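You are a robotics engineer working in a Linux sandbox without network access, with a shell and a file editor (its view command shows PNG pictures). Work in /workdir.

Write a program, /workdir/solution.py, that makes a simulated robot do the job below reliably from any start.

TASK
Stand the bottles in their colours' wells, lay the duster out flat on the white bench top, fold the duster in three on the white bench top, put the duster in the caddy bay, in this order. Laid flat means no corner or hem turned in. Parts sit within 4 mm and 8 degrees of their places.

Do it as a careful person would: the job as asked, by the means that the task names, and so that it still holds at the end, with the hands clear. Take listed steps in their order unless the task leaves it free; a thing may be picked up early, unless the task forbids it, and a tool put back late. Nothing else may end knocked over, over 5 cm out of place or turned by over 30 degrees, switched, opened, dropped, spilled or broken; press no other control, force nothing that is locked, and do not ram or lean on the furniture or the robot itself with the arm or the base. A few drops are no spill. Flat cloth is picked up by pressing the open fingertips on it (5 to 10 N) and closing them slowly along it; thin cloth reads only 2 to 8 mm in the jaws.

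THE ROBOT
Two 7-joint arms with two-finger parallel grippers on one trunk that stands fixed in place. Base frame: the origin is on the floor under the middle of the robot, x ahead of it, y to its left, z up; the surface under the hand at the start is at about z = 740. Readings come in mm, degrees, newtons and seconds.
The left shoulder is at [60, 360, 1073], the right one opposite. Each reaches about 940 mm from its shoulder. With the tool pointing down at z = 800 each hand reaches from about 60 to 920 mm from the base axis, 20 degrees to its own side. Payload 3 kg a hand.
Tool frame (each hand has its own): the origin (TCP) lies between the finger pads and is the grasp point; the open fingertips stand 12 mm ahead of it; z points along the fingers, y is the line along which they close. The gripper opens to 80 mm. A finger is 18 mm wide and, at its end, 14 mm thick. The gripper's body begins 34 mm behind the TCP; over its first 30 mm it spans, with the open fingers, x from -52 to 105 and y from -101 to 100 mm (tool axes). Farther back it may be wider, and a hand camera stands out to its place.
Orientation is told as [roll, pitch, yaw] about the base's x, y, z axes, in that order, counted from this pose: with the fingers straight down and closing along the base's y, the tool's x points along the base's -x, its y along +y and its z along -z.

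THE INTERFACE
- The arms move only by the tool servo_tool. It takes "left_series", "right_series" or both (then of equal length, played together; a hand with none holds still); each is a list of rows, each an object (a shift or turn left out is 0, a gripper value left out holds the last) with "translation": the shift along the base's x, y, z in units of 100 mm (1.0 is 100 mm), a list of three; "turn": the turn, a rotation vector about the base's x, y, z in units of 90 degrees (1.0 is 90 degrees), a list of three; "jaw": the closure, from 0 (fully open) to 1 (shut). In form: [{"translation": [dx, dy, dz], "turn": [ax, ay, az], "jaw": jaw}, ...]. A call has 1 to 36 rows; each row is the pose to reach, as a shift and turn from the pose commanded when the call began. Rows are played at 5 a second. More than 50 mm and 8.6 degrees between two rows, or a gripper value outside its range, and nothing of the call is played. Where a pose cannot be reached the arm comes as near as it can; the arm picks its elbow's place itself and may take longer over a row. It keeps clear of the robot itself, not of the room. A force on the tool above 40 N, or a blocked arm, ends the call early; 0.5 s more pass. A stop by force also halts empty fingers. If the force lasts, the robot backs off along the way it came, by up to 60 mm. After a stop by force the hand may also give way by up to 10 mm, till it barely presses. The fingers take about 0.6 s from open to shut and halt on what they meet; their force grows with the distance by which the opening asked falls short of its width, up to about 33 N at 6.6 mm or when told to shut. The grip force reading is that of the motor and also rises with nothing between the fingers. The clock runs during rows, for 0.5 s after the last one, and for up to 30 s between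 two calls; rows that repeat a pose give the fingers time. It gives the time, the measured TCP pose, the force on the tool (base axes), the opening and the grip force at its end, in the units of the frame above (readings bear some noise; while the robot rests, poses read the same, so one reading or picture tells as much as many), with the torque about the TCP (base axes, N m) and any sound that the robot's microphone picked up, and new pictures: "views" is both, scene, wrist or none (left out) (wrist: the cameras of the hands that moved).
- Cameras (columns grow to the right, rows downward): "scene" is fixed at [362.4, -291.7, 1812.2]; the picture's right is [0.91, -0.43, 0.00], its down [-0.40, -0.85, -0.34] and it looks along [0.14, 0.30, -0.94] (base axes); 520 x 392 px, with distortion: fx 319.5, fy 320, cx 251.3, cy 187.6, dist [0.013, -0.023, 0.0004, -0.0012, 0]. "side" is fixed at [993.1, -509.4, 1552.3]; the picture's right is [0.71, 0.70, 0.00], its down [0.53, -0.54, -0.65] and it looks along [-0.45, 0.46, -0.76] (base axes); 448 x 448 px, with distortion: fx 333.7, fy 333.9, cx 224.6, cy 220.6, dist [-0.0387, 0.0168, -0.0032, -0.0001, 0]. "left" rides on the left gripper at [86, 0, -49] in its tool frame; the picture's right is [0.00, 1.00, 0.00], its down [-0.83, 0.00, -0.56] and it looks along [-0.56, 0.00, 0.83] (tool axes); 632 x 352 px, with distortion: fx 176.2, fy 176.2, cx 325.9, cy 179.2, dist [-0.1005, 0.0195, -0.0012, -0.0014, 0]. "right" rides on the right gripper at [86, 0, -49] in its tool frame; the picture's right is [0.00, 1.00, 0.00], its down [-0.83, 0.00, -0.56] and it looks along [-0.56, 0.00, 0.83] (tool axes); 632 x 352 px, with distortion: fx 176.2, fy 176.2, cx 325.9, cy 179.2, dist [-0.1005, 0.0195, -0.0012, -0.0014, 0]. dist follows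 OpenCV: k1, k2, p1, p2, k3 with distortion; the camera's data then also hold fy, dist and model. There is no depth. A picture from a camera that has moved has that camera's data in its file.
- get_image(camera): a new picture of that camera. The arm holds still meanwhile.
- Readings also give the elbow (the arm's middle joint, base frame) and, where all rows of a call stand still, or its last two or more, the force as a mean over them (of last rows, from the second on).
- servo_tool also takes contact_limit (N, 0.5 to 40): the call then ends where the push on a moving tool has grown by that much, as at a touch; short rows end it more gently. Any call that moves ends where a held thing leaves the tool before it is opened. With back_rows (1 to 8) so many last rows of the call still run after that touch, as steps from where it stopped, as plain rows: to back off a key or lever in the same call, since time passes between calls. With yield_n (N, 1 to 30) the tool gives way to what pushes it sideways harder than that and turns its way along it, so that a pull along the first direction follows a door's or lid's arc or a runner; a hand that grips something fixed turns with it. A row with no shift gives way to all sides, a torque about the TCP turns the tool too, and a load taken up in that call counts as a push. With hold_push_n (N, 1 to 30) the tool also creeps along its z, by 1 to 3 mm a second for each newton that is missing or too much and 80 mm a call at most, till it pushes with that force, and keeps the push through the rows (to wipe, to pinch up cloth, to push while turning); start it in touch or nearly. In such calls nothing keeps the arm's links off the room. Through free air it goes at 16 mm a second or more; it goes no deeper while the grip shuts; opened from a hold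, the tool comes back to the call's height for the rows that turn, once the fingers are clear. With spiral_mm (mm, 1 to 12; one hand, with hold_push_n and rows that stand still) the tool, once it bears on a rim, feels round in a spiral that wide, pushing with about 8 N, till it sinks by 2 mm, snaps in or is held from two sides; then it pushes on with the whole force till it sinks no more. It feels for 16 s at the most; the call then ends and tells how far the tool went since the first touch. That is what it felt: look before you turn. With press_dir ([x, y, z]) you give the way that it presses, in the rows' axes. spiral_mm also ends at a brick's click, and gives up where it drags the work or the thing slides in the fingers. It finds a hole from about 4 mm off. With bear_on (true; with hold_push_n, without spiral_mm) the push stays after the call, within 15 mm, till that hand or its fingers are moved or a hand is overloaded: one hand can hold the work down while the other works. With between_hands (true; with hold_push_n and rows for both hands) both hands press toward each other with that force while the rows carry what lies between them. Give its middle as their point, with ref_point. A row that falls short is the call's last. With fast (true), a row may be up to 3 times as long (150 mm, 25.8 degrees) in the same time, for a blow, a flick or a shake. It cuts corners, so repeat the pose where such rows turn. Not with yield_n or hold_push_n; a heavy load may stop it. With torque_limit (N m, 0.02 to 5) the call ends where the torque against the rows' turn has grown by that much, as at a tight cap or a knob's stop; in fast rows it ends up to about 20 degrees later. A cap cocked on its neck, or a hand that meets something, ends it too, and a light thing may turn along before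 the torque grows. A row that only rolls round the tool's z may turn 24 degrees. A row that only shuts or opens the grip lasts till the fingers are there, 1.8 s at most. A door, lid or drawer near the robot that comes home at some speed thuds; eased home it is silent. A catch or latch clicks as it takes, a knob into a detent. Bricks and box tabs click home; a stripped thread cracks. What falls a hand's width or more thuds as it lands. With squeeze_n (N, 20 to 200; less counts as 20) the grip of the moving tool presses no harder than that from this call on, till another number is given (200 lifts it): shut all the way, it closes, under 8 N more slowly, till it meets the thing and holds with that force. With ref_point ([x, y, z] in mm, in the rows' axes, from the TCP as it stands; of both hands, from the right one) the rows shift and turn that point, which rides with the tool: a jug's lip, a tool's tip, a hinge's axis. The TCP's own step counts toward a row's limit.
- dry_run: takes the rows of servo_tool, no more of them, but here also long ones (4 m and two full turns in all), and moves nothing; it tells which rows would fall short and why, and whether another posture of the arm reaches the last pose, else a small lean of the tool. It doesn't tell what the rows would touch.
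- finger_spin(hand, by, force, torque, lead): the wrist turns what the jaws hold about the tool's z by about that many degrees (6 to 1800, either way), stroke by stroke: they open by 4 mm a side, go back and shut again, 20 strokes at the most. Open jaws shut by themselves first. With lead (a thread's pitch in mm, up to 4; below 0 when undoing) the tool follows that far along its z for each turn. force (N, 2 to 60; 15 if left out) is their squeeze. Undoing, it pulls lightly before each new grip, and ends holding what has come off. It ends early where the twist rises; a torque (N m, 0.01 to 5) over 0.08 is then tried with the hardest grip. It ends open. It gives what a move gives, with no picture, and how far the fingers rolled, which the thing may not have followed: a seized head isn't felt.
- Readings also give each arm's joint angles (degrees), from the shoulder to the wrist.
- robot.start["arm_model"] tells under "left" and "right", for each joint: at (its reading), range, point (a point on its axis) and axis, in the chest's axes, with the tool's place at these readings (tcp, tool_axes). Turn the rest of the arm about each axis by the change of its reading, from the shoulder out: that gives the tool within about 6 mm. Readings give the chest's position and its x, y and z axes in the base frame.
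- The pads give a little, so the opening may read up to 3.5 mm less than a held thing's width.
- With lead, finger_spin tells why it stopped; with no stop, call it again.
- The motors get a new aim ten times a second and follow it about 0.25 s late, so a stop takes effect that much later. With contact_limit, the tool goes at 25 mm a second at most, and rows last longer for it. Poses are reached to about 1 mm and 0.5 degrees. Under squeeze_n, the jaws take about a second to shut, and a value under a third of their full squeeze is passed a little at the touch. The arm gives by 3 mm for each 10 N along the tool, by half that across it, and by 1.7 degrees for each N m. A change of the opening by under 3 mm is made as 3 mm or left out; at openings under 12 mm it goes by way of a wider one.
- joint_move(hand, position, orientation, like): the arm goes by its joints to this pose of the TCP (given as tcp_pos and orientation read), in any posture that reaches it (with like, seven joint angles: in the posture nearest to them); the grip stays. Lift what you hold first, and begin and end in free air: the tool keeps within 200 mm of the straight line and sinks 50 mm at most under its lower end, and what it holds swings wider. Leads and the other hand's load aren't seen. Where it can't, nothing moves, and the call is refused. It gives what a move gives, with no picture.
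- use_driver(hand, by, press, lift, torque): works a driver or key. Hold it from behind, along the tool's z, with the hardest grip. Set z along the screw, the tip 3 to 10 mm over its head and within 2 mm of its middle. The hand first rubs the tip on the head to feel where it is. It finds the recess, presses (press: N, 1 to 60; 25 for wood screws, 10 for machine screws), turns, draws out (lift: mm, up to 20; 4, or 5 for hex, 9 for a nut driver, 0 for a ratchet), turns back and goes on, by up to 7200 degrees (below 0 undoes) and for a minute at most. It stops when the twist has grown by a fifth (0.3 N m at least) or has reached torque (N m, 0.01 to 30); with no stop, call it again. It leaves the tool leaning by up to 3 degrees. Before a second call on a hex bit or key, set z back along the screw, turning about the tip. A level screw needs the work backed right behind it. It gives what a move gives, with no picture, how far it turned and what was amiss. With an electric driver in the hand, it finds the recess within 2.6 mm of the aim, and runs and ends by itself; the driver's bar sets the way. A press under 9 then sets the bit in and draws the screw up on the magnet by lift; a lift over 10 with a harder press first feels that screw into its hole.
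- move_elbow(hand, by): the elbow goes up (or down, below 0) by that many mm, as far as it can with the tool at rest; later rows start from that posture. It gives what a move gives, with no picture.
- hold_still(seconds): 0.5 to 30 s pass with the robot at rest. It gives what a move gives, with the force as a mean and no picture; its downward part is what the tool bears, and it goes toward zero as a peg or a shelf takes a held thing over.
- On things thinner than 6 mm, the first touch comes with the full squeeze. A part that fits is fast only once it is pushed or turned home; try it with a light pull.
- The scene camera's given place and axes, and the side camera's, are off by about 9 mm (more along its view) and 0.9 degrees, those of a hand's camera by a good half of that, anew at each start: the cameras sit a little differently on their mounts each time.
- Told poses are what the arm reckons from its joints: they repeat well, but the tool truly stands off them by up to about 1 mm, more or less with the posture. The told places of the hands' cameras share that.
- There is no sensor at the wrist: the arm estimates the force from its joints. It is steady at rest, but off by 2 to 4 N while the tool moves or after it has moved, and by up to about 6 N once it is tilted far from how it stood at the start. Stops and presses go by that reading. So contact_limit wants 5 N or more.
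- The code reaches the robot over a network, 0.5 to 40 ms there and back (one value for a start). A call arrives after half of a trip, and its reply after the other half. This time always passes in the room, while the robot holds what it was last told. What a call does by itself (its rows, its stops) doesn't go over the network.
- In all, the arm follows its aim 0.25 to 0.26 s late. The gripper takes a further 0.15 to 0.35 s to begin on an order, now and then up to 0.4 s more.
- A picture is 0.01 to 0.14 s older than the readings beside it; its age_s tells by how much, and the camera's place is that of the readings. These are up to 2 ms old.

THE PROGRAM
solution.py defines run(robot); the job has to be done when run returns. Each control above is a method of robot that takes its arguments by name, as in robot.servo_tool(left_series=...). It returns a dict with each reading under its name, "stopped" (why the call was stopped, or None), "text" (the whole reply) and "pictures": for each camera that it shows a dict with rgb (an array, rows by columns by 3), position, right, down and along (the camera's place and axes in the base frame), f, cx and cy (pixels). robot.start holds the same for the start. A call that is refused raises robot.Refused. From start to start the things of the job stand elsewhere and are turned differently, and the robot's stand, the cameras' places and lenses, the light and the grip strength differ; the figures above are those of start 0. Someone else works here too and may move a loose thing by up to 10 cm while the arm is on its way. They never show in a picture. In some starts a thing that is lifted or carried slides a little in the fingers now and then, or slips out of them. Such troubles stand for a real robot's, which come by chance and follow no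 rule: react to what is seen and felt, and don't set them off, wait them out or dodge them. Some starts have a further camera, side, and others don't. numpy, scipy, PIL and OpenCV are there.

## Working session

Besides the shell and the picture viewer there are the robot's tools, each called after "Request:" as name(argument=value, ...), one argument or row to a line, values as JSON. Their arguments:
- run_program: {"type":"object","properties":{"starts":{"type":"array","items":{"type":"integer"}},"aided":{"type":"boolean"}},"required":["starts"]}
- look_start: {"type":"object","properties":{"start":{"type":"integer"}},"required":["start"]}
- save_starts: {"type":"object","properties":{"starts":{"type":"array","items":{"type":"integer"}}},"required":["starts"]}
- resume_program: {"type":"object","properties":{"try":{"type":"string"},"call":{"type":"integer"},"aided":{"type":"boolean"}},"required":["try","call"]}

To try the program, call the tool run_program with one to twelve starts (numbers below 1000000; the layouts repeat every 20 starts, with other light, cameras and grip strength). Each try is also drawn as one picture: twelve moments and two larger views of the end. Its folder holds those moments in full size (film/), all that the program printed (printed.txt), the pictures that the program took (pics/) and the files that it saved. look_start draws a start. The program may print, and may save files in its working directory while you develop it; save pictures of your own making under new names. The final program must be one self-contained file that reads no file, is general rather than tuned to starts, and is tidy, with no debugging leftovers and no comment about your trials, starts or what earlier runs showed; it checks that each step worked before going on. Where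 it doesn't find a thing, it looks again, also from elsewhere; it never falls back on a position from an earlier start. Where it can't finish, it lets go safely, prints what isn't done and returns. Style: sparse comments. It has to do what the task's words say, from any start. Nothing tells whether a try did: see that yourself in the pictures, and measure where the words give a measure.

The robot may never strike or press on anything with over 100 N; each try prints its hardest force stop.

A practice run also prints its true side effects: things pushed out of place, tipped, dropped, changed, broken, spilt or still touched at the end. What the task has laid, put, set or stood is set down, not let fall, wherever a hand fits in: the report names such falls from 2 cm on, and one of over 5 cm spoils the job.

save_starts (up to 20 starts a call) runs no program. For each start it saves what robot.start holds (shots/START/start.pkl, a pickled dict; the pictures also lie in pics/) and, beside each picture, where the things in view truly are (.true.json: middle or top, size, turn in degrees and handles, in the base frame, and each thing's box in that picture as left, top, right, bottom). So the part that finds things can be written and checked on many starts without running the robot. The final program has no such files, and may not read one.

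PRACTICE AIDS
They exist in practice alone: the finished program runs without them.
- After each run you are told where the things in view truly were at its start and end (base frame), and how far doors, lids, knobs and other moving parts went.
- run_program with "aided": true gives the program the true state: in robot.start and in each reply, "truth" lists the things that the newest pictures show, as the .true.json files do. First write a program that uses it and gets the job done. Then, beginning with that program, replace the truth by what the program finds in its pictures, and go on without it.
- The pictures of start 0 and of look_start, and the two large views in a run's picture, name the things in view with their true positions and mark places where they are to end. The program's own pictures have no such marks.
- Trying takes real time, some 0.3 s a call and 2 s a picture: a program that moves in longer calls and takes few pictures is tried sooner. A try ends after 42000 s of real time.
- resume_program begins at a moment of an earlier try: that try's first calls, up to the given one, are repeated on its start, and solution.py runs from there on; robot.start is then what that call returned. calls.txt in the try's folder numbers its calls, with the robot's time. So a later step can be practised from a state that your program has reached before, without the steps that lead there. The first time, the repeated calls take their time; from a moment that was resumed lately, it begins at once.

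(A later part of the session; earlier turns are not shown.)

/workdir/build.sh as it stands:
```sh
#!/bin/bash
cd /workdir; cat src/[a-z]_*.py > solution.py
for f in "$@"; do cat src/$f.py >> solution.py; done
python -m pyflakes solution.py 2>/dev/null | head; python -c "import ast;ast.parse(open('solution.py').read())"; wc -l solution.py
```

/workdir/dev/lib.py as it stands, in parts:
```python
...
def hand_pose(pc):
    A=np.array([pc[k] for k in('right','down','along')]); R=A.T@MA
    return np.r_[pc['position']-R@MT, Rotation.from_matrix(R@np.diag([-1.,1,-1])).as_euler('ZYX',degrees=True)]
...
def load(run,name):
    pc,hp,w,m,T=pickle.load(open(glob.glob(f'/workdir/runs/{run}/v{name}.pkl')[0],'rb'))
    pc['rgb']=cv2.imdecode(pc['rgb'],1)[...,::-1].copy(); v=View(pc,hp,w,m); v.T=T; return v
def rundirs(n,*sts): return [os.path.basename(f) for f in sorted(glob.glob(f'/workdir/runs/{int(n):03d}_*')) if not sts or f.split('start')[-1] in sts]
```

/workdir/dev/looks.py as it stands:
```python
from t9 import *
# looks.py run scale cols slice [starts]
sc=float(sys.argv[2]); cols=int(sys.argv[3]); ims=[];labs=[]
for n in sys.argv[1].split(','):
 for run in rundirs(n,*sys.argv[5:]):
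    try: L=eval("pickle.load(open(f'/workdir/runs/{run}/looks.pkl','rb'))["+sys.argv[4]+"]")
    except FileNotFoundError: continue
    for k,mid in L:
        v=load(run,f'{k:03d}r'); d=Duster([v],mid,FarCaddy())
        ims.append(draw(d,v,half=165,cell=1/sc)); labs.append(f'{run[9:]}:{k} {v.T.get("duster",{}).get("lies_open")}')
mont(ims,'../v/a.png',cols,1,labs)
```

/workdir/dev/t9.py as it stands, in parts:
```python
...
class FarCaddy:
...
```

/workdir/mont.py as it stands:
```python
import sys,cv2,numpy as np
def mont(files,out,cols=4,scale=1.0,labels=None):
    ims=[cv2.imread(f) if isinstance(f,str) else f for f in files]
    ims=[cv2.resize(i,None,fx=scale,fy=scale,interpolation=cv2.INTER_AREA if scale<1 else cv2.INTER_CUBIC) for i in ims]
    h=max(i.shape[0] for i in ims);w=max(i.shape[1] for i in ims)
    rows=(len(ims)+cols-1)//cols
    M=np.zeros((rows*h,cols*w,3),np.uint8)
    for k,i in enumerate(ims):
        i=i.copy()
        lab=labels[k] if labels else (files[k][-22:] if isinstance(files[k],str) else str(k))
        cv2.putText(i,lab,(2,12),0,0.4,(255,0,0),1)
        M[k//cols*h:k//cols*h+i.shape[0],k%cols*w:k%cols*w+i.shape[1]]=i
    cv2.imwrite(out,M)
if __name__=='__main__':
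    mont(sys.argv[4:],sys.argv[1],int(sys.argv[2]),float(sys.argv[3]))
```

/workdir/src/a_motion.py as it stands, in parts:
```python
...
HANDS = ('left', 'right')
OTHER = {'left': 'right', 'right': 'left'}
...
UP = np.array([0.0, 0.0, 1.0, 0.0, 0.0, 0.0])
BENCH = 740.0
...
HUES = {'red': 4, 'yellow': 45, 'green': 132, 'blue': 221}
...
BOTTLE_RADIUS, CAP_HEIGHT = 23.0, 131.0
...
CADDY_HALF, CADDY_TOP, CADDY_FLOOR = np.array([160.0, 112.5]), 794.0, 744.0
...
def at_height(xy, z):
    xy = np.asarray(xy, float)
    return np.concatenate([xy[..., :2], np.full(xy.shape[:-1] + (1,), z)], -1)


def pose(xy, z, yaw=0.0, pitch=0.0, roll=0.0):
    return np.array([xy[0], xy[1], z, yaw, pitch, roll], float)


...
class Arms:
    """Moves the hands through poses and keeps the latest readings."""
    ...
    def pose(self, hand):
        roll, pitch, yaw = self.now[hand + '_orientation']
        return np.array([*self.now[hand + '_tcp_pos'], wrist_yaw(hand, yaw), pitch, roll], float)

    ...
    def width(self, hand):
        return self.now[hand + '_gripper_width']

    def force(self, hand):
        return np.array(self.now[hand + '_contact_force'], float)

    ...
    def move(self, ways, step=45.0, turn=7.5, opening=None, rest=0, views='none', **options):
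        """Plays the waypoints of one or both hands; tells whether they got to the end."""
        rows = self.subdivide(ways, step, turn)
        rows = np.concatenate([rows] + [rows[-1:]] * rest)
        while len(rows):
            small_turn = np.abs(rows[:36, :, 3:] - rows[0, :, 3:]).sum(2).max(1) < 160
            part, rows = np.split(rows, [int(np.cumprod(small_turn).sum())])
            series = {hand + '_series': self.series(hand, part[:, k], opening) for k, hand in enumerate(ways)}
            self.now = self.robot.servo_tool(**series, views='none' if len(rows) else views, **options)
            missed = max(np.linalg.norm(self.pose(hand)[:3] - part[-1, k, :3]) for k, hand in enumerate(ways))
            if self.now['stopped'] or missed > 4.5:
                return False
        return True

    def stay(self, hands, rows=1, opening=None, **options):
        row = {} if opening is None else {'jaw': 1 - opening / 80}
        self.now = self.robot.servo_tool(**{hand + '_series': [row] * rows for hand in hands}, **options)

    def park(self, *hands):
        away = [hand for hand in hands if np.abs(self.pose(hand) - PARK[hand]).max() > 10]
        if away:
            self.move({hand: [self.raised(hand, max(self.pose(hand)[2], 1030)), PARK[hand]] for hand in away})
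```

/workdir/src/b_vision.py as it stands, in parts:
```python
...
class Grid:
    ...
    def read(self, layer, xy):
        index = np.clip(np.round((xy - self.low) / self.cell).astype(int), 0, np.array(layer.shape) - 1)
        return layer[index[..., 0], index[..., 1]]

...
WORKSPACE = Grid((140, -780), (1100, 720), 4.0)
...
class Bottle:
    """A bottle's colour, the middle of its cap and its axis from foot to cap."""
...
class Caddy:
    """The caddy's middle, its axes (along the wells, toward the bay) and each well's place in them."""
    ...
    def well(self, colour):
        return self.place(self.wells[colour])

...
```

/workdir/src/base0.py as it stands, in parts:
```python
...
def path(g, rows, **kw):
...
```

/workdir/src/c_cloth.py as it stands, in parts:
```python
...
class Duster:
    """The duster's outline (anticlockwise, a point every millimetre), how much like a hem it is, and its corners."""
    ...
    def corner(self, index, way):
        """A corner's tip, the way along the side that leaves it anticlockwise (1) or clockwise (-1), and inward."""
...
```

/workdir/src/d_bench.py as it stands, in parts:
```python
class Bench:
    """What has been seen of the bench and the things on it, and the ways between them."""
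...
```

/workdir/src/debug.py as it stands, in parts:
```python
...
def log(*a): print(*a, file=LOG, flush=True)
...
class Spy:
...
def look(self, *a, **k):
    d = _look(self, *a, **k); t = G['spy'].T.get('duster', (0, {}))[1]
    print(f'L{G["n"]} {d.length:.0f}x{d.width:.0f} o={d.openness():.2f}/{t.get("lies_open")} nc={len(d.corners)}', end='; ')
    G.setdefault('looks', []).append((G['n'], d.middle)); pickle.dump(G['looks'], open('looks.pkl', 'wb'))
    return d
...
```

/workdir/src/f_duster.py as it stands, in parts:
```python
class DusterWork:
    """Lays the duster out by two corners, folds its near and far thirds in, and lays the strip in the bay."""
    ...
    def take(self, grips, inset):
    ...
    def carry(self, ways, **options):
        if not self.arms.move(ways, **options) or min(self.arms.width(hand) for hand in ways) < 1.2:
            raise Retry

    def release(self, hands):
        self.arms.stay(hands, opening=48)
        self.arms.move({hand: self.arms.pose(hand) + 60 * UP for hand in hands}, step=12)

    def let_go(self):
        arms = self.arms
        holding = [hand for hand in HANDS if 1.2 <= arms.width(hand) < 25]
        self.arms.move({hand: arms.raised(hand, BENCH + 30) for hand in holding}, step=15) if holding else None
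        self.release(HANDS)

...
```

```bash
cd /workdir && cat > dev/t10.py <<'E'
import re,glob,numpy as np
for f in sorted(glob.glob('/workdir/runs/022*/log.txt'))+sorted(glob.glob('/workdir/runs/011*/printed.txt')):
    for l in open(f):
        m=re.search(r'duster.*?(\[\[.*\]\]) ([\d.]+) ([\d.]+)',l)
        if m and float(m[2])>0.92:
            C=np.array(eval(m[1])); print(f[14:26],m[2],m[3],np.linalg.norm(C-np.roll(C,-1,0),axis=1).round(), C[:,2])
E
python dev/t10.py | uniq
cat > src/exp.py <<'E'
def resume(robot, run):
    S = pickle.load(open(f'/workdir/runs/{run}/state.pkl', 'rb'))
    arms = Arms(Spy(robot)); bench = Bench(arms)
    bench.mounts, bench.edge, bench.leaflet = S['mounts'], S['edge'], S['leaflet']
    bench.caddy = Caddy.__new__(Caddy); bench.caddy.__dict__ = S['caddy']
    bench.bottles = {c: Bottle(c, at_height(bench.caddy.well(c), CADDY_FLOOR + CAP_HEIGHT)) for c in HUES}
    bench.cloth = np.linalg.norm(WORKSPACE.xy - (bench.edge + 195, 30), axis=-1) < 100
    return arms, bench, DusterWork(arms, bench)
def dus(arms, tag='', cam='scene'):
    r = arms.robot.get_image(camera=cam)
    for t in r['truth']:
        if t['name'] == 'duster':
            print(tag, np.array(t['own_corners']).astype(int).tolist(), t['lies_open'], t['top_z']); return np.array(t['own_corners'])
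E
cat > src/run_x.py <<'E'
def run(robot):
    arms, bench, d = resume(robot, '022_start41')
    print(list(robot.start['pictures']) if 'pictures' in robot.start else None)
    dus(arms, 'hang'); robot.hold_still(seconds=3); dus(arms, 'hang3')
    p = {h: arms.pose(h) for h in HANDS}
    for dx, dz in ((-25,-27),(-45, -50), (-65, -72), (-90, -100), (-130,-143), (-210, -230), (-270, -260)):
        arms.move({h: p[h] + (dx, 0, dz, 0, 0, 0) for h in HANDS}, step=18); dus(arms, f'{arms.pose("left")[[0,2]]}')
E
./build.sh debug exp run_x; ls runs/022_start41/pics | head
```

```text
022_start40/ 0.93 761.0 [232. 252. 218. 264.] [752. 742. 742. 742.]
022_start42/ 0.93 765.0 [237. 247. 229. 260.] [755. 742. 742. 742.]
022_start42/ 0.96 753.0 [228. 262. 229. 259.] [744. 742. 742. 742.]
022_start42/ 0.97 753.0 [229. 262. 226. 260.] [743. 742. 742. 742.]
022_start42/ 0.96 755.0 [219. 265. 229. 259.] [744. 742. 743. 742.]
022_start44/ 0.94 755.0 [231. 257. 210. 255.] [746. 742. 743. 742.]
022_start51/ 0.94 756.0 [242. 258. 234. 243.] [748. 742. 742. 742.]
011_start0/p 0.95 755.0 [224. 249. 228. 237.] [744 742 742 742]
011_start0/p 0.95 755.0 [233. 240. 228. 251.] [744 742 742 742]
011_start0/p 0.97 753.0 [237. 248. 228. 252.] [744 742 742 742]
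1289 solution.py
000_left.json
000_left.png
000_right.json
000_right.png
000_scene.json
000_scene.png
000_side.json
000_side.png
002_left.json
002_left.png
```

Request:
resume_program(
  try="022_start41",
  call=160,
  aided=true,
)

```text
start 41: the program ran to its end; ended at 329 s after 17 calls; force stops 0; side effects: hk duster is still touched; picture: runs/023_start41/film.png
truly, at the start (base frame, mm): glass cleaner bottle middle [575.0, 196.0, 818.0], turned 151.0 degrees; bath cleaner bottle middle [477.0, 352.0, 818.0], turned 158.0 degrees; wood polish bottle middle [572.0, 358.0, 818.0], turned 162.0 degrees; air freshener bottle middle [667.0, 337.0, 818.0], turned 178.0 degrees; duster middle [403.0, 171.0, 755.0], its own corners [[428.0, 177.0, 742.0], [496.0, 93.0, 742.0], [377.0, 67.0, 742.0], [307.0, 194.0, 745.0]], 44% lying open; white bench top top [645.0, 0.0, 740.0], turned -90.0 degrees; caddy bay top [475.0, -263.0, 744.0], turned -90.0 degrees; caddy middle [475.0, -300.0, 767.0], turned -90.0 degrees; caddy leaflet middle [865.0, 61.0, 873.0], turned -100.0 degrees
truly, at the end (base frame, mm): glass cleaner bottle middle [590.0, -373.0, 822.0], turned 153.0 degrees; bath cleaner bottle middle [513.0, -373.0, 822.0], turned 154.0 degrees; wood polish bottle middle [437.0, -373.0, 822.0], turned 162.0 degrees; air freshener bottle middle [359.0, -373.0, 822.0], turned 174.0 degrees; duster middle [446.0, 60.0, 745.0], its own corners [[515.0, -73.0, 742.0], [346.0, -63.0, 742.0], [356.0, 185.0, 747.0], [529.0, 193.0, 745.0]], 83% lying open; white bench top top [645.0, 0.0, 740.0], turned -90.0 degrees; caddy bay top [475.0, -263.0, 744.0], turned -90.0 degrees; caddy middle [475.0, -300.0, 767.0], turned -90.0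 degrees
[]
hang [[612, -72, 800], [620, -64, 995], [624, 185, 1007], [605, 188, 811]] 0.13 1019.0
hang3 [[615, -71, 800], [620, -64, 995], [624, 185, 1007], [610, 189, 810]] 0.12 1019.0
[600.5 992.3] [[583, -73, 774], [594, -64, 969], [599, 185, 979], [579, 188, 784]] 0.12 992.0
[580.9 970.7] [[555, -70, 750], [575, -63, 944], [580, 185, 957], [550, 190, 765]] 0.15 970.0
[560.7 947.1] [[581, -73, 742], [556, -64, 925], [560, 185, 934], [586, 191, 747]] 0.24 947.0
[536.  920.2] [[571, -71, 742], [530, -65, 895], [535, 186, 907], [580, 191, 749]] 0.33 919.0
[496.  877.8] [[571, -71, 742], [490, -63, 852], [495, 184, 864], [579, 192, 745]] 0.48 877.0
[415.4 789.3] [[567, -72, 742], [410, -64, 766], [414, 185, 776], [579, 193, 745]] 0.78 788.0
[356.9 760.6] [[515, -73, 742], [346, -63, 742], [356, 185, 747], [529, 193, 745]] 0.83 760.0
```

```bash
cd /workdir && python - <<'E'
import glob,cv2
from mont import mont
fs=sorted(glob.glob('runs/023_start41/pics/*.png')); print(fs[:3],len(fs)); print(sorted(glob.glob('runs/023_start41/film/*')))
mont([cv2.imread(f) for f in fs[-9:][:6]],'v/a.png',3,0.9)
E
```

```text
['runs/023_start41/pics/194_scene.png', 'runs/023_start41/pics/196_scene.png', 'runs/023_start41/pics/198_scene.png'] 9
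['runs/023_start41/film/00_0s.png', 'runs/023_start41/film/01_29s.png', 'runs/023_start41/film/02_59s.png', 'runs/023_start41/film/03_79s.png', 'runs/023_start41/film/04_111s.png', 'runs/023_start41/film/05_142s.png', 'runs/023_start41/film/06_180s.png', 'runs/023_start41/film/07_229s.png', 'runs/023_start41/film/08_291s.png', 'runs/023_start41/film/09_320s.png', 'runs/023_start41/film/10_324s.png', 'runs/023_start41/film/11_329s.png']
```

View /workdir/v/a.png

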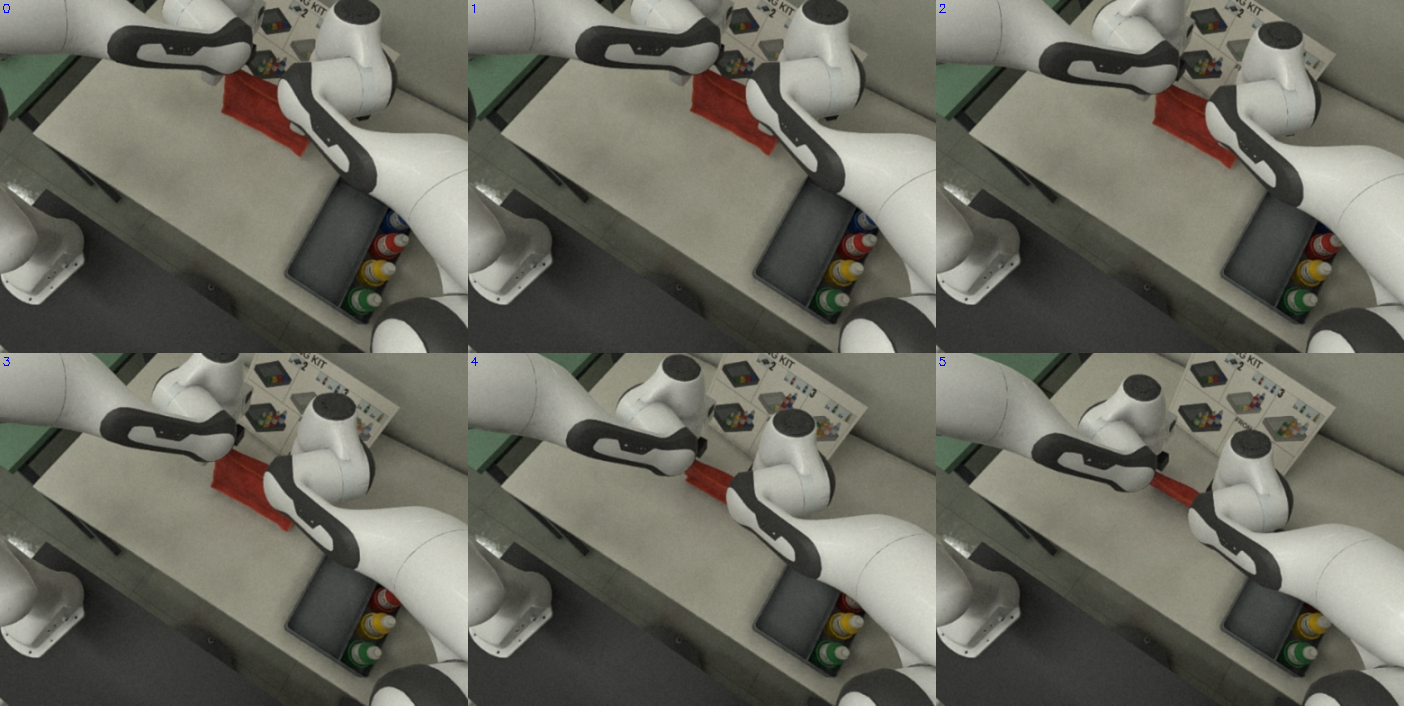

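```bash
cd /workdir && cat > src/run_x.py <<'E'
def run(robot):
    arms, bench, d = resume(robot, '022_start41')
    D = d.look(); dus(arms, 'start')
    def far(y): return D.outline[np.abs(D.outline[:,1]-y)<3,0].max()
    P = {'left': pose((far(165)-11,165), 754, 0), 'right': pose((far(-50)-11,-50), 754, 0)}
    for h,F in (('left',3),('right',8)):
        arms.park(OTHER[h])
        arms.move({h:[P[h]+140*UP,P[h]+40*UP]},opening=10); arms.move({h:P[h]+10*UP},step=8)
        for k in range(2): arms.stay([h],6,hold_push_n=F)
        print(h,arms.pose(h),arms.force(h))
        for k in range(3):
            arms.move({h:arms.pose(h)+(-15,0,0,0,0,0)},step=3,hold_push_n=F); dus(arms,f'{arms.pose(h)[:3]} {arms.force(h)}',h)
        arms.move({h:arms.pose(h)+60*UP},step=15)
        d.look(); dus(arms)
E
./build.sh debug exp run_x
```

```text
1296 solution.py
```

Request:
resume_program(
  try="022_start41",
  call=149,
  aided=true,
)

```text
start 41: the program ran to its end; ended at 341 s after 35 calls; force stops 0; side effects: none; picture: runs/024_start41/film.png
truly, at the start (base frame, mm): glass cleaner bottle middle [575.0, 196.0, 818.0], turned 151.0 degrees; bath cleaner bottle middle [477.0, 352.0, 818.0], turned 158.0 degrees; wood polish bottle middle [572.0, 358.0, 818.0], turned 162.0 degrees; air freshener bottle middle [667.0, 337.0, 818.0], turned 178.0 degrees; duster middle [403.0, 171.0, 755.0], its own corners [[428.0, 177.0, 742.0], [496.0, 93.0, 742.0], [377.0, 67.0, 742.0], [307.0, 194.0, 745.0]], 44% lying open; white bench top top [645.0, 0.0, 740.0], turned -90.0 degrees; caddy bay top [475.0, -263.0, 744.0], turned -90.0 degrees; caddy middle [475.0, -300.0, 767.0], turned -90.0 degrees; caddy leaflet middle [865.0, 61.0, 873.0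], turned -100.0 degrees
truly, at the end (base frame, mm): glass cleaner bottle middle [590.0, -373.0, 822.0], turned 153.0 degrees; bath cleaner bottle middle [513.0, -373.0, 822.0], turned 154.0 degrees; wood polish bottle middle [437.0, -373.0, 822.0], turned 162.0 degrees; air freshener bottle middle [359.0, -373.0, 822.0], turned 174.0 degrees; duster middle [433.0, 60.0, 746.0], its own corners [[472.0, -71.0, 742.0], [332.0, -70.0, 742.0], [331.0, 190.0, 742.0], [506.0, 190.0, 743.0]], 76% lying open; white bench top top [645.0, 0.0, 740.0], turned -90.0 degrees; caddy bay top [475.0, -263.0, 744.0], turned -90.0 degrees
L4 277x222 o=0.93/0.86 nc=4; start [[515, -74, 742], [332, -70, 742], [340, 189, 742], [526, 191, 745]] 0.86 755.0
left [535.2 164.9 758.1  -0.1  -0.1  -0.1] [ 0.3 -0.3  2.8]
[521.  164.8 757.4] [ 2.8 -1.1  5.4] [[515, -73, 742], [332, -70, 742], [340, 189, 742], [504, 190, 742]] 0.82 759.0
[506.3 165.1 757.8] [ 2.8 -1.7  2.6] [[517, -71, 742], [332, -70, 742], [339, 189, 742], [489, 190, 742]] 0.79 761.0
[491.3 164.6 757.6] [ 3.2 -1.1  4.1] [[518, -69, 742], [332, -70, 742], [334, 189, 742], [475, 190, 742]] 0.77 772.0
L19 273x212 o=0.87/0.8 nc=4;  [[518, -70, 742], [332, -70, 742], [334, 189, 742], [494, 194, 744]] 0.8 761.0
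right [532.1 -49.7 757.7  -0.2  -0.3   0. ] [-1.3 -1.6  7.6]
[519.  -49.6 757.7] [ 2.1 -0.4  9. ] [[506, -69, 741], [332, -70, 742], [334, 189, 742], [496, 194, 744]] 0.79 762.0
[502.5 -50.  757.8] [ 2.2 -0.3  7.9] [[490, -70, 741], [332, -70, 742], [334, 189, 742], [502, 192, 743]] 0.77 764.0
[488.3 -49.5 757.6] [ 2.2 -0.4  7.1] [[475, -69, 741], [332, -70, 742], [331, 190, 742], [506, 190, 743]] 0.75 765.0
L34 275x206 o=0.82/0.76 nc=4;  [[472, -71, 742], [332, -70, 742], [331, 190, 742], [506, 190, 743]] 0.76 765.0
```

```bash
cd /workdir && cat > src/run_x.py <<'E'
def run(robot):
    arms, bench, d = resume(robot, '022_start41')
    p = {h: arms.pose(h) for h in HANDS}
    def go(pts, **k): return arms.move({h: [pose((x, p[h][1]), z, p[h][3]) for x, z in pts] for h in HANDS}, **k)
    go([(450, 1100)], step=25, rest=4); dus(arms, 'hang')
    for A in (60, 120):
        go([(450+A/2,1100),(450-A/2,1100)]*3+[(450,1100)], step=150, fast=True); robot.hold_still(seconds=4); dus(arms, f'shake x {A}')
    go([(450,1040),(450,1170)]*3+[(450,1100)], step=150, fast=True); robot.hold_still(seconds=3); dus(arms, 'shake z')
    go([(520,1100),(520,1100),(380,1100),(380,1100)]*3+[(450,1100)], step=150, fast=True); robot.hold_still(seconds=5); dus(arms, 'shake slow')
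    print(arms.width('left'), arms.width('right'))
    go([(300, 1020)], step=25, rest=4)
    go([(510, 790), (570, 760)], step=(18, 12)); dus(arms, 'laid')
    d.release(HANDS); d.look(); dus(arms)
E
./build.sh debug exp run_x
```

```text
1295 solution.py
```

Request:
resume_program(
  try="022_start41",
  call=160,
  aided=true,
)

```text
start 41: the program ran to its end; ended at 364 s after 22 calls; force stops 0; side effects: none; picture: runs/025_start41/film.png
truly, at the start (base frame, mm): glass cleaner bottle middle [575.0, 196.0, 818.0], turned 151.0 degrees; bath cleaner bottle middle [477.0, 352.0, 818.0], turned 158.0 degrees; wood polish bottle middle [572.0, 358.0, 818.0], turned 162.0 degrees; air freshener bottle middle [667.0, 337.0, 818.0], turned 178.0 degrees; duster middle [403.0, 171.0, 755.0], its own corners [[428.0, 177.0, 742.0], [496.0, 93.0, 742.0], [377.0, 67.0, 742.0], [307.0, 194.0, 745.0]], 44% lying open; white bench top top [645.0, 0.0, 740.0], turned -90.0 degrees; caddy bay top [475.0, -263.0, 744.0], turned -90.0 degrees; caddy middle [475.0, -300.0, 767.0], turned -90.0 degrees; caddy leaflet middle [865.0, 61.0, 873.0], turned -100.0 degrees
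truly, at the end (base frame, mm): glass cleaner bottle middle [590.0, -373.0, 822.0], turned 153.0 degrees; bath cleaner bottle middle [513.0, -373.0, 822.0], turned 154.0 degrees; air freshener bottle middle [359.0, -373.0, 822.0], turned 174.0 degrees; duster middle [480.0, 59.0, 744.0], its own corners [[364.0, -74.0, 743.0], [550.0, -70.0, 751.0], [559.0, 191.0, 751.0], [373.0, 190.0, 756.0]], 87% lying open; white bench top top [645.0, 0.0, 740.0], turned -90.0 degrees; caddy bay top [475.0, -263.0, 744.0], turned -90.0 degrees; caddy leaflet middle [865.0, 61.0, 873.0], turned -100.0 degrees
hang [[429, -72, 881], [444, -64, 1075], [448, 185, 1086], [426, 188, 891]] 0.13 1098.0
shake x 60 [[443, -71, 877], [443, -63, 1075], [448, 185, 1088], [435, 191, 890]] 0.11 1101.0
shake x 120 [[447, -73, 877], [444, -65, 1076], [449, 185, 1087], [439, 189, 887]] 0.11 1099.0
shake z [[440, -74, 876], [445, -64, 1073], [449, 185, 1083], [438, 189, 883]] 0.11 1096.0
shake slow [[437, -72, 877], [444, -64, 1075], [449, 185, 1087], [427, 190, 887]] 0.12 1099.0
4.3 4.1
laid [[365, -75, 742], [557, -64, 746], [569, 184, 749], [375, 190, 756]] 0.86 761.0
L17 273x218 o=0.94/0.87 nc=4;  [[364, -74, 743], [550, -70, 751], [559, 191, 751], [373, 190, 756]] 0.87 756.0
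```

```bash
cd /workdir/dev; python looks.py 24,25 1.3 4 :; tail -3 ../runs/025_start41/calls.txt | cut -c1-100
```

```text
180 363.4 s servo_tool
181 363.4 s get_image
182 363.6 s get_image
```

View /workdir/v/a.png

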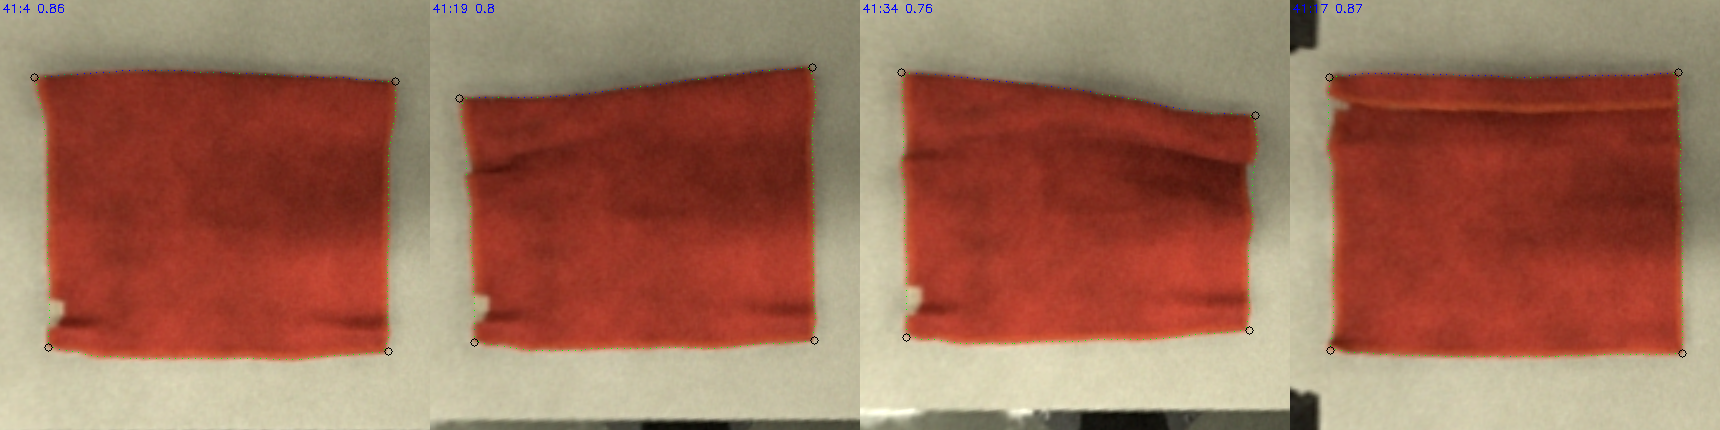

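```bash
cd /workdir && awk '/^ *#112 /,/^ *#150 /' runs/022_start40/log.txt | grep -e '#' -e 'TRUE duster' | grep -v -e dry -e None | sed 's/^ *//; s/  */ /g; s/g=[0-9.]*//g' | cut -c1-200; cd dev; python looks.py 22 1 5 -5: 51 43
```

```text
TRUE duster [578.0, 23.0, 744.0] [[462.0, 157.0, 752.0], [694.0, 149.0, 742.0], [684.0, -103.0, 742.0], [466.0, -107.0, 742.0]] 0.93 761.0
#113 t=248.2 l11 [474.7 143.1 824.1][-92. -0. -0.] F[ 0. -2. 1.] w=29.8  r11 [479.4 -91.5 824.2][102. -0. -0.] F[ 1. 0. -1.] w=30.0  
#114 t=250.2 l6 [476.7 140.2 767.7][-92. 0. 0.] F[-0. -1. -1.] w=29.8  r6 [476.5 -88.9 767.7][102. 0. -0.] F[0. 0. 2.] w=30.0  
#115 t=251.9 l6 [476.9 140.8 755.8][-92. 0. 0.] F[ 3. -1. 1.] w=29.8  r6 [476.7 -88.9 761.1][102. 0. -0.] F[ 0. -0. 2.] w=30.0  
#116 t=253.6 l6 [476.7 141.1 755.3][-92. 0. 0.] F[ 0. -0. 7.] w=29.6  r6 [476.2 -88.7 755.5][102. 0. -0.] F[0. 0. 5.] w=30.0  
#117 t=255.3 l6 [476.7 141.1 755.3][-92. 0. 0.] F[ 0. -0. 7.] w=29.6  r6 [476.4 -88.6 755.2][102. 0. -0.] F[-0. -0. 7.] w=30.0  
#118 t=260.8 l1 [477.3 140.2 755.5][-92. 0. 0.] F[ 1. -2. 8.] w=3.2  r1 [477.4 -88.2 755.7][102. 0. -0.] F[1. 1. 4.] w=4.0  
#119 t=261.7 l2 [476.7 140.7 764.1][-92. 0. 0.] F[ 3. -3. -2.] w=3.0  r2 [476.5 -88.8 765.2][102. 0. 0.] F[ 1. 1. -1.] w=3.8  
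#120 t=265.4 l16 [583.7 143.9 795.5][-92. -0. -35.] F[ 0. -5. -1.] w=2.8  r16 [585.3 -84.6 795.3][102. -0. 35.] F[2. 1. 0.] w=3.8  
#121 t=266.9 l1 [584. 143.4 795.2][-92. -0. -35.] F[ 0. -4. -1.] w=50.5  r1 [585.7 -85.6 795.1][102. -0. 35.] F[ 2. -0. 1.] w=50.4  
#122 t=269.6 l11 [626.2 145.1 830.2][-92. -0. 0.] F[ 1. -2. -2.] w=50.5  r11 [627.3 -84.6 829.9][102. 0. 0.] F[ 2. 0. -1.] w=50.4  
#123 t=272.4 l11 [ 617.1 356.5 1000. ][-45. 0. -0.] F[ 1. -1. -2.] w=80.0  r11 [617.8 76.3 960.6][90. 20. -0.] F[ 0. -1. 1.] w=80.0  
TRUE duster [605.0, 25.0, 745.0] [[607.0, 164.0, 757.0], [689.0, 153.0, 742.0], [689.0, -110.0, 743.0], [621.0, -91.0, 768.0]] 0.63 768.0
#125 t=275.0 l10 [671. 138.7 823.9][-85. 0. -0.] F[ 1. -2. -1.] w=30.4  r10 [671.8 -95. 823.3][90. -0. 0.] F[ 1. -0. 0.] w=30.4  
#126 t=276.9 l6 [672.8 137.4 767.8][-86. 0. 0.] F[ 2. -0. 1.] w=30.4  r6 [671.7 -94.4 767.9][89. 0. 0.] F[2. 0. 2.] w=30.4  
#127 t=278.6 l6 [673.2 137.1 755.4][-86. 0. 0.] F[-0. 0. 8.] w=30.4  r6 [671.5 -94. 760.1][89. -0. 0.] F[ 2. -1. 1.] w=30.4  
#128 t=280.4 l6 [673.2 137. 755.5][-86. 0. 0.] F[-0. 0. 7.] w=30.4  r6 [671.8 -93.9 755.3][89. -0. 0.] F[ 0. -2. 6.] w=30.4  
#129 t=285.9 l1 [672.9 136.7 755.7][-85. -0. 0.] F[ 0. -2. 5.] w=3.8  r1 [672.1 -93.7 756.1][89. 0. -0.] F[-0. -1. 7.] w=4.6  
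#130 t=286.8 l2 [673.1 137.8 764.7][-85. -0. 0.] F[ 0. 0. -3.] w=3.8  r2 [671.4 -94.5 764.5][89. 0. -0.] F[ 2. 0. -2.] w=4.3  
#131 t=290.7 l17 [553.9 136.1 797.2][-85. 0. 35.] F[ 1. -1. -1.] w=3.7  r17 [554.3 -94.3 796.9][ 90. 0. -35.] F[-1. -1. -1.] w=4.1  
#132 t=292.2 l1 [554.8 136.2 797.4][-85. -0. 35.] F[ 2. -0. 0.] w=50.2  r1 [553.6 -93.9 796.7][ 90. 0. -35.] F[-1. -0. -1.] w=50.3  
#133 t=295.4 l11 [511.9 136.2 829.9][-86. 0. 0.] F[ 1. -1. -1.] w=50.2  r11 [511.7 -95.3 830.7][89. 0. 0.] F[2. 1. 0.] w=50.3  
#134 t=297.9 l10 [ 573.8 358. 1000. ][-45. 0. -0.] F[ 1. -0. -1.] w=80.0  r10 [574.2 77.3 959.5][90. 20. -0.] F[ 1. -0. 0.] w=80.0  
TRUE duster [578.0, 24.0, 752.0] [[593.0, 163.0, 767.0], [528.0, 151.0, 760.0], [537.0, -112.0, 743.0], [585.0, -96.0, 751.0]] 0.34 773.0
#136 t=301.6 r15 [ 573.2 -102. 828.9][1. 0. 0.] F[ 1. -1. 0.] w=50.0  
#137 t=303.3 r6 [ 574.3 -101.1 772.8][ 1. 0. -0.] F[ 0. -0. 1.] w=50.0  
#138 t=305.0 r6 [ 573.9 -100.9 764.6][1. 0. 0.] F[1. 0. 2.] w=50.0  
#139 t=306.7 r6 [ 574. -100.6 760.8][ 2. -0. 0.] F[2. 1. 4.] w=50.2  
#140 t=308.4 r6 [ 574.4 -100.9 760.1][ 2. -0. 0.] F[1. 1. 6.] w=50.2  
#141 t=310.7 r1 [ 574.8 -101.2 761.2][ 2. -0. -0.] F[1. 1. 7.] w=8.3  
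#142 t=311.6 r2 [ 573.9 -100.7 769.3][ 2. 0. -0.] F[ 1. 1. -1.] w=6.6  
#143 t=319.3 r36 [ 698.1 -343.3 1059.3][-85. -0. 0.] F[0. 1. 0.] w=6.2  
#144 t=320.6 r4 [ 705.1 -362. 1059.9][-90. 0. -0.] F[0. 0. 0.] w=6.2  
#145 t=327.7 r33 [ 482.2 -363.6 769.4][-90. -0. 0.] F[2. 1. 3.] w=6.4  
#146 t=329.1 r1 [ 482.2 -364. 768.5][-90. -0. 0.] F[0. 0. 1.] w=47.8  
#147 t=330.6 r5 [ 482.2 -362.8 828. ][-90. -0. -0.] F[ 0. -0. -0.] w=47.8  
#148 t=334.7 r18 [ 624.9 -362.8 960. ][ 0. 20. 0.] F[ 2. -2. 1.] w=79.8  
TRUE duster [601.0, -379.0, 757.0] [[728.0, -412.0, 775.0], [686.0, -376.0, 746.0], [472.0, -324.0, 748.0], [494.0, -377.0, 755.0]] 0.34 786.0
#150 t=337.7 l8 [ 400.8 479.5 1080.1][ 0. -0. 0.] F[ 0. -1. -1.] w=80.0  r8 [ 400.4 -441.2 1080.1][-0. 0. 0.] F[1. 1. 0.] w=79.8  
```

```bash
cd /workdir && cat > lg.sh <<'E'
#!/bin/bash
# lg.sh run from to
awk "/^ *#$2 /,/^ *#$3 /" runs/$1/log.txt | grep -e '#' -e 'TRUE duster' -e '!!' $4 | grep -v -e dry -e None | sed 's/^ *//; s/  */ /g; s/g=[0-9.]*//g; s/\[ /[/g; s/\. / /g; s/\.\]/]/g; s/\.0,/,/g; s/\.0\]/]/g; s/-0\b/0/g' | cut -c1-200
E
chmod +x lg.sh; ./lg.sh 022_start41 112 115; ./lg.sh 022_start44 121 123;  ./lg.sh 022_start44 133 135; ./lg.sh 022_start44 183 185; ./lg.sh 022_start51 173 175; grep -B8 -A1 '!! Retry' runs/022_start51/log.txt | head -60 | cut -c1-200 | sed 's/  */ /g'
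```

```text
#112 t=218.1 l6 [478 113 767.4][81 0 0] F[0 -2 0] w=30.0  
#113 t=219.8 l6 [478.7 112.5 754.6][81 0 0] F[-2 1 10] w=30.2  
#114 t=225.3 l1 [479.2 112.1 754.8][81 0 0] F[0 1 8] w=4.3  
#115 t=226.2 l2 [478.3 113.2 762.3][81 0 0] F[-1 -2 -2] w=3.5  
#121 t=245.4 l6 [447.3 142.5 754.8][-95 0 0] F[-3 2 6] w=30.0  r6 [478.9 -16.5 756.1][136 0 -1] F[-1 -2 7] w=30.1  
#122 t=247.3 l1 [447.1 142.3 755.1][-95 0 0] F[-2 0 7] w=3.4  r1 [478.9 -15.7 756.2][136 0 0] F[0 -2 6] w=0.0  
#123 t=248.2 l2 [447.2 142.5 764.4][-95 0 0] F[-1 1 0] w=3.1  r2 [477.6 -17.5 765.6][136 0 0] F[0 -2 -1] w=0.0  
#133 t=263.1 l6 [447.9 146.2 755.6][-102 0 0] F[-1 3 7] w=30.3  r6 [469.9 -27.1 755.3][124 0 0] F[0 -2 7] w=30.3  
#134 t=268.6 l1 [447.8 145.4 755.7][-102 0 0] F[0 -1 9] w=3.1  r1 [470.3 -26.5 755.5][124 0 0] F[0 -2 7] w=4.0  
#135 t=269.5 l2 [447.5 146.7 764.6][-102 0 0] F[-2 0 1] w=0.0  r2 [469.4 -28.1 764.6][124 0 0] F[0 -2 -1] w=4.0  stopped in row 2 (left hand): the held thing left the tool; the commanded pose is now t
#183 t=358.1 l6 [676.4 133.9 754.4][-85 0 0] F[-2 3 8] w=29.8  r6 [674.8 -89.3 755.1][80 0 0] F[-1 -3 8] w=29.8  
#184 t=363.6 l1 [676.3 133.7 755.1][-85 0 0] F[-2 0 7] w=4.5  r1 [675 -88.9 755.1][80 0 0] F[-1 -2 8] w=4.8  
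#185 t=364.6 l2 [676.4 134.7 763.3][-85 0 0] F[-1 0 -2] w=4.0  r2 [674.1 -90.2 762.7][80 0 0] F[-1 -2 -1] w=4.6  
#173 t=358.4 l6 [400.1 214.4 755.3][-115 0 0] F[0 0 6] w=30.4  r6 [348.1 15.4 755.3][84 0 0] F[1 -1 7] w=30.0  
#174 t=364.0 l1 [400.6 214.3 755.4][-115 0 0] F[-1 -1 8] w=0.0  r1 [348.3 15.5 755.3][84 0 0] F[0 -1 6] w=3.4  
#175 t=364.9 l2 [399.7 215.2 764.7][-115 0 0] F[0 0 0] w=0.0  r2 [347.6 14.8 764.1][84 0 0] F[1 0 -2] w=3.4  
 relay[<blue [323.5 366. 871. ] ax[0. 0.] q=0.81>,[504. 180.]]
 #22 t=56.2 r6 [ 399.6 -439.5 1079.7][ 0. -0. 0.] F[ 2. -0. -1.] w=53.6 g=0.1 
 #23 dry {}
 pick[left,<blue [323.5 366. 871. ] ax[0. 0.] q=0.81>,0,0]
 #24 t=59.6 l8 [323.5 366.4 927.8][ 0. -0. 0.] F[0. 0. 0.] w=63.8 g=0.1 
 find_bottle[[V24l],yellow,<<run_path>.Grid object at 0x7f7410e2361] -> None
 #25 t=60.5 l1 [323.2 365.7 925.8][ 0. -0. 0.] F[0. 0. 0.] w=63.8 g=0.1 {'left hand out of reach, approached as far as the arm can': "row 1 (row 1: the arm would meet the robot's body; short b
 #26 t=61.2 l12 [323.1 365.8 925.8][ 0. -0. 0.] F[0. 0. 0.] w=63.8 g=0.0 {'left hand out of reach, approached as far as the arm can': "row 1 (row 1: the arm would meet the robot's body; short 
!! Retry in pick:833 call 26
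let_go[]
--
 relay[<blue [324.3 365.9 871. ] ax[0. 0.] q=0.82>,[504. 180.]]
 #34 t=84.3 r7 [ 400.6 -440.1 1079.9][-0. -0. 0.] F[ 1. -1. 0.] w=79.8 g=0.1 
 #35 dry {}
 pick[left,<blue [324.3 365.9 871. ] ax[0. 0.] q=0.82>,0,0]
 #36 t=87.9 l11 [324.4 367.1 928.4][ 0. -0. -0.] F[ 0. -0. -1.] w=63.8 g=0.2 
 find_bottle[[V36l],yellow,<<run_path>.Grid object at 0x7f740fe689d] -> None
 #37 t=88.8 l1 [325.3 364.9 922.6][-0. -0. -0.] F[-0. -0. 0.] w=63.8 g=0.0 {'left hand out of reach, approached as far as the arm can': "row 1 (row 1: the arm would meet the robot's body; shor
 #38 t=89.5 l12 [325.1 364.9 922.7][-0. -0. -0.] F[-0. -0. 0.] w=63.8 g=0.1 {'left hand out of reach, approached as far as the arm can': "row 1 (row 1: the arm would meet the robot's body; sho
!! Retry in pick:833 call 38
let_go[]
--
 relay[<blue [324.3 365.8 871. ] ax[0. 0.] q=0.82>,[504. 180.]]
 #46 t=111.7 r7 [ 400.2 -439.4 1080.5][-0. -0. 0.] F[ 0. -1. -1.] w=79.8 g=0.0 
 #47 dry {}
 pick[left,<blue [324.3 365.8 871. ] ax[0. 0.] q=0.82>,0,0]
 #48 t=115.4 l11 [324.4 366.3 928.5][ 0. 0. -0.] F[ 0. 0. -0.] w=63.8 g=0.1 
 find_bottle[[V48l],yellow,<<run_path>.Grid object at 0x7f741021449] -> None
 #49 t=116.3 l1 [325.3 364.8 923. ][ 0. 0. -0.] F[0. 0. 1.] w=63.8 g=0.1 {'left hand out of reach, approached as far as the arm can': "row 1 (row 1: the arm would meet the robot's body; short 
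 #50 t=117.0 l12 [325.1 364.7 923.1][ 0. 0. -0.] F[-0. -0. 0.] w=63.8 g=0.1 {'left hand out of reach, approached as far as the arm can': "row 1 (row 1: the arm would meet the robot's body; sh
!! Retry in pick:833 call 50
let_go[]
--
 insert[green]
 free_spot[[ 308.3 -132.5],50,[right],green]
 free_spot -> [ 308. -132.]
 carry[right,green,[ 308. -132.],0]
 route[right,[509.3 176.8],[ 308. -132.],arr(240, 375)]
 route -> [[ 509.3 176.8] [ 460. 20. ] [ 308. -132. ]]
 #101 t=219.5 r15 [ 306.8 -132.1 882.3][-0. 16. -0.] F[ 0. 0. -2.] w=26.6 g=39.9 
 TRUE air freshener bottle [306.0, -132.0, 826.0] 0 
!! Retry in shift:858 call 101
let_go[]
--
 take[{left:[604,1,[ 398.3 216.3 754. -115.1 0. 0. ]],right:[2,-1,[346.2 12.5 754. 83.5 0. 0. ]]},2]
 #170 t=351.5 l14 [398. 216.2 824. ][-115. 0. 0.] F[-1. 0. -0.] w=30.4 g=0.1 r14 [345.7 12.3 824.6][84. -0. 0.] F[1. 0. 0.] w=30.4 g=0.0 
 pinch[{left:[ 399.9 214.8 754. -115.1 0. 0. ],right:[347.9 14.6 754. 83.5 0. 0. ]}]
 #171 t=354.9 l6 [400.1 214.2 767.5][-115. 0. 0.] F[0. 1. 0.] w=30.4 g=0.0 r6 [347.9 15.2 767.9][84. 0. 0.] F[0. 0. 1.] w=30.4 g=0.1 
 #172 t=356.7 l6 [400.1 214.5 755.8][-115. 0. 0.] F[-0. -2. 2.] w=30.4 g=0.2 r6 [347.7 15. 757.5][84. 0. 0.] F[ 1. 0. -1.] w=30.4 g=0.1 
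 #173 t=358.4 l6 [400.1 214.4 755.3][-115. 0. 0.] F[-0. -0. 6.] w=30.4 g=0.0 r6 [348.1 15.4 755.3][84. -0. -0.] F[ 1. -1. 7.] w=30.0 g=0.0 
 #174 t=364.0 l1 [400.6 214.3 755.4][-115. 0. 0.] F[-1. -1. 8.] w=0.0 g=1.9 r1 [348.3 15.5 755.3][84. 0. -0.] F[ 0. -1. 6.] w=3.4 g=40.0 
 #175 t=364.9 l2 [399.7 215.2 764.7][-115. 0. 0.] F[ 0. -0. -0.] w=0.0 g=0.0 r2 [347.6 14.8 764.1][84. 0. -0.] F[ 1. -0. -2.] w=3.4 g=40.1 
!! Retry in carry:1098 call 175
 let_go[]
```

```bash
cd /workdir && cat > dev/t11.py <<'E'
from t9 import *
for run in rundirs(sys.argv[1]):
    L=pickle.load(open(f'/workdir/runs/{run}/looks.pkl','rb')); E=[];E2=[]
    for k,mid in L:
        v=load(run,f'{k:03d}r'); d=Duster([v],mid,FarCaddy()); t=v.T['duster']; C=np.array(t['own_corners'])
        if t['lies_open']<0.8: continue
        def errs(d):
          out=[]
          for i in d.corners:
            tip,a,n=d.corner(i,1); j=np.linalg.norm(C[:,:2]-tip,axis=1).argmin()
            if C[j,2]<744 and np.linalg.norm(C[j,:2]-tip)<10: out.append([(C[j,:2]-tip)@a,(C[j,:2]-tip)@n,np.linalg.norm(tip-d.outline[i])])
          return out
        E+=errs(d)
        for kk in (k+1,k+2):
          for h in 'lr':
            if os.path.exists(f'/workdir/runs/{run}/v{kk:03d}{h}.pkl'):
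                v=load(run,f'{kk:03d}{h}'); c=Duster([v],v.hand_pose[:2],FarCaddy()); c.corners=[i for i in c.corners if np.linalg.norm(c.outline[i]-v.hand_pose[:2])<40]; E2+=errs(c)
    if E: print(run,len(E),np.mean(E,0),np.std(E,0),'close',len(E2),np.mean(E2,0),np.std(E2,0))
E
cd dev; python t11.py 22
```

```text
022_start40 3 [0.83 1.28 3.32] [2.   2.32 0.27] close 1 [ 2.58 -0.55  1.91] [0. 0. 0.]
022_start41 6 [0.75 3.68 2.97] [1.4  2.41 0.78] close 5 [-0.96  1.95  2.09] [0.73 2.55 0.53]
022_start42 16 [2.82 0.83 3.02] [3.26 1.68 0.69] close 2 [0.73 0.73 2.21] [1.21 1.56 0.04]
022_start43 8 [0.05 3.58 3.42] [3.7  1.62 1.75] close 8 [-0.73  1.81  1.93] [1.18 1.97 0.5 ]
022_start44 2 [-0.75  1.79  3.06] [0.1  1.01 1.6 ] close 2 [-0.74  1.26  1.61] [0.14 0.7  0.33]
022_start51 3 [0.81 2.33 2.43] [1.11 1.37 0.37] close 2 [0.44 1.1  2.11] [2.03 1.66 0.04]
```

```bash
cd /workdir && python - <<'E'
s=open('src/a_motion.py').read()
s=s.replace("""            if self.now['stopped'] or missed > 4.5:
""","""            if self.now['stopped'] or missed > (4.5 if any('out of reach' in key for key in self.now) else 15):
""")
open('src/a_motion.py','w').write(s)
E
cat > src/run_x.py <<'E'
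def run(robot):
    arms, bench, d = resume(robot, '022_start42')
    spot = d.spot()
    for k, var in enumerate('BCDEBCDE'):
        D = d.look(); C = dus(arms, cam='right'); print(np.linalg.norm(C-np.roll(C,-1,0),axis=1).round())
        ends = list(zip(D.corners, np.roll(D.corners, -1)))
        a, b = (min, max)[k//4](ends, key=lambda pair: D.outline[list(pair), 0].sum())
        grips = d.grips(a, b, 3); sense = grips['right'][1]
        def abreast(span, *points):
            return {hand: [pose(spot + (sense * x, side * span / 2), BENCH + z, -90 * side) for x, z in points] for hand, side in zip(HANDS, (1, -1))}
        try: d.take(grips, 3)
        except Retry: d.let_go(); continue
        span = np.linalg.norm((arms.pose('left') - arms.pose('right'))[:3])
        d.carry(abreast(span, (20, 140)), step=25, rest=2)
        print('var', var, end=' ')
        if var == 'B':
            d.carry(abreast(span, (80, 50), (107, 30)), step=12); arms.stay(HANDS, opening=30)
        if var == 'C':
            d.carry(abreast(span, (80, 50), (107, 28), (107, 17)), step=12); arms.stay(HANDS, 5, hold_push_n=4); arms.stay(HANDS, opening=38)
        if var == 'D':
            d.carry(abreast(span, (80, 50), (107, 22)), step=12); arms.stay(HANDS, opening=22); arms.move(abreast(span, (125, 35)), step=6)
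        if var == 'E':
            d.carry(abreast(span, (80, 50), (107, 28), (107, 22)), step=12); arms.stay(HANDS, opening=30)
            arms.move(abreast(span, (107, 45)), step=10); arms.stay(HANDS, opening=0)
            arms.move(abreast(span, (101, 45), (101, 17)), step=8); arms.stay(HANDS, 5, hold_push_n=4); arms.stay(HANDS, opening=24)
        arms.move({hand: arms.pose(hand) + 60 * UP for hand in HANDS}, step=12); d.near = spot
    D = d.look(); C = dus(arms, cam='right'); print(np.linalg.norm(C-np.roll(C,-1,0),axis=1).round())
E
./build.sh debug exp run_x
```

```text
1309 solution.py
```

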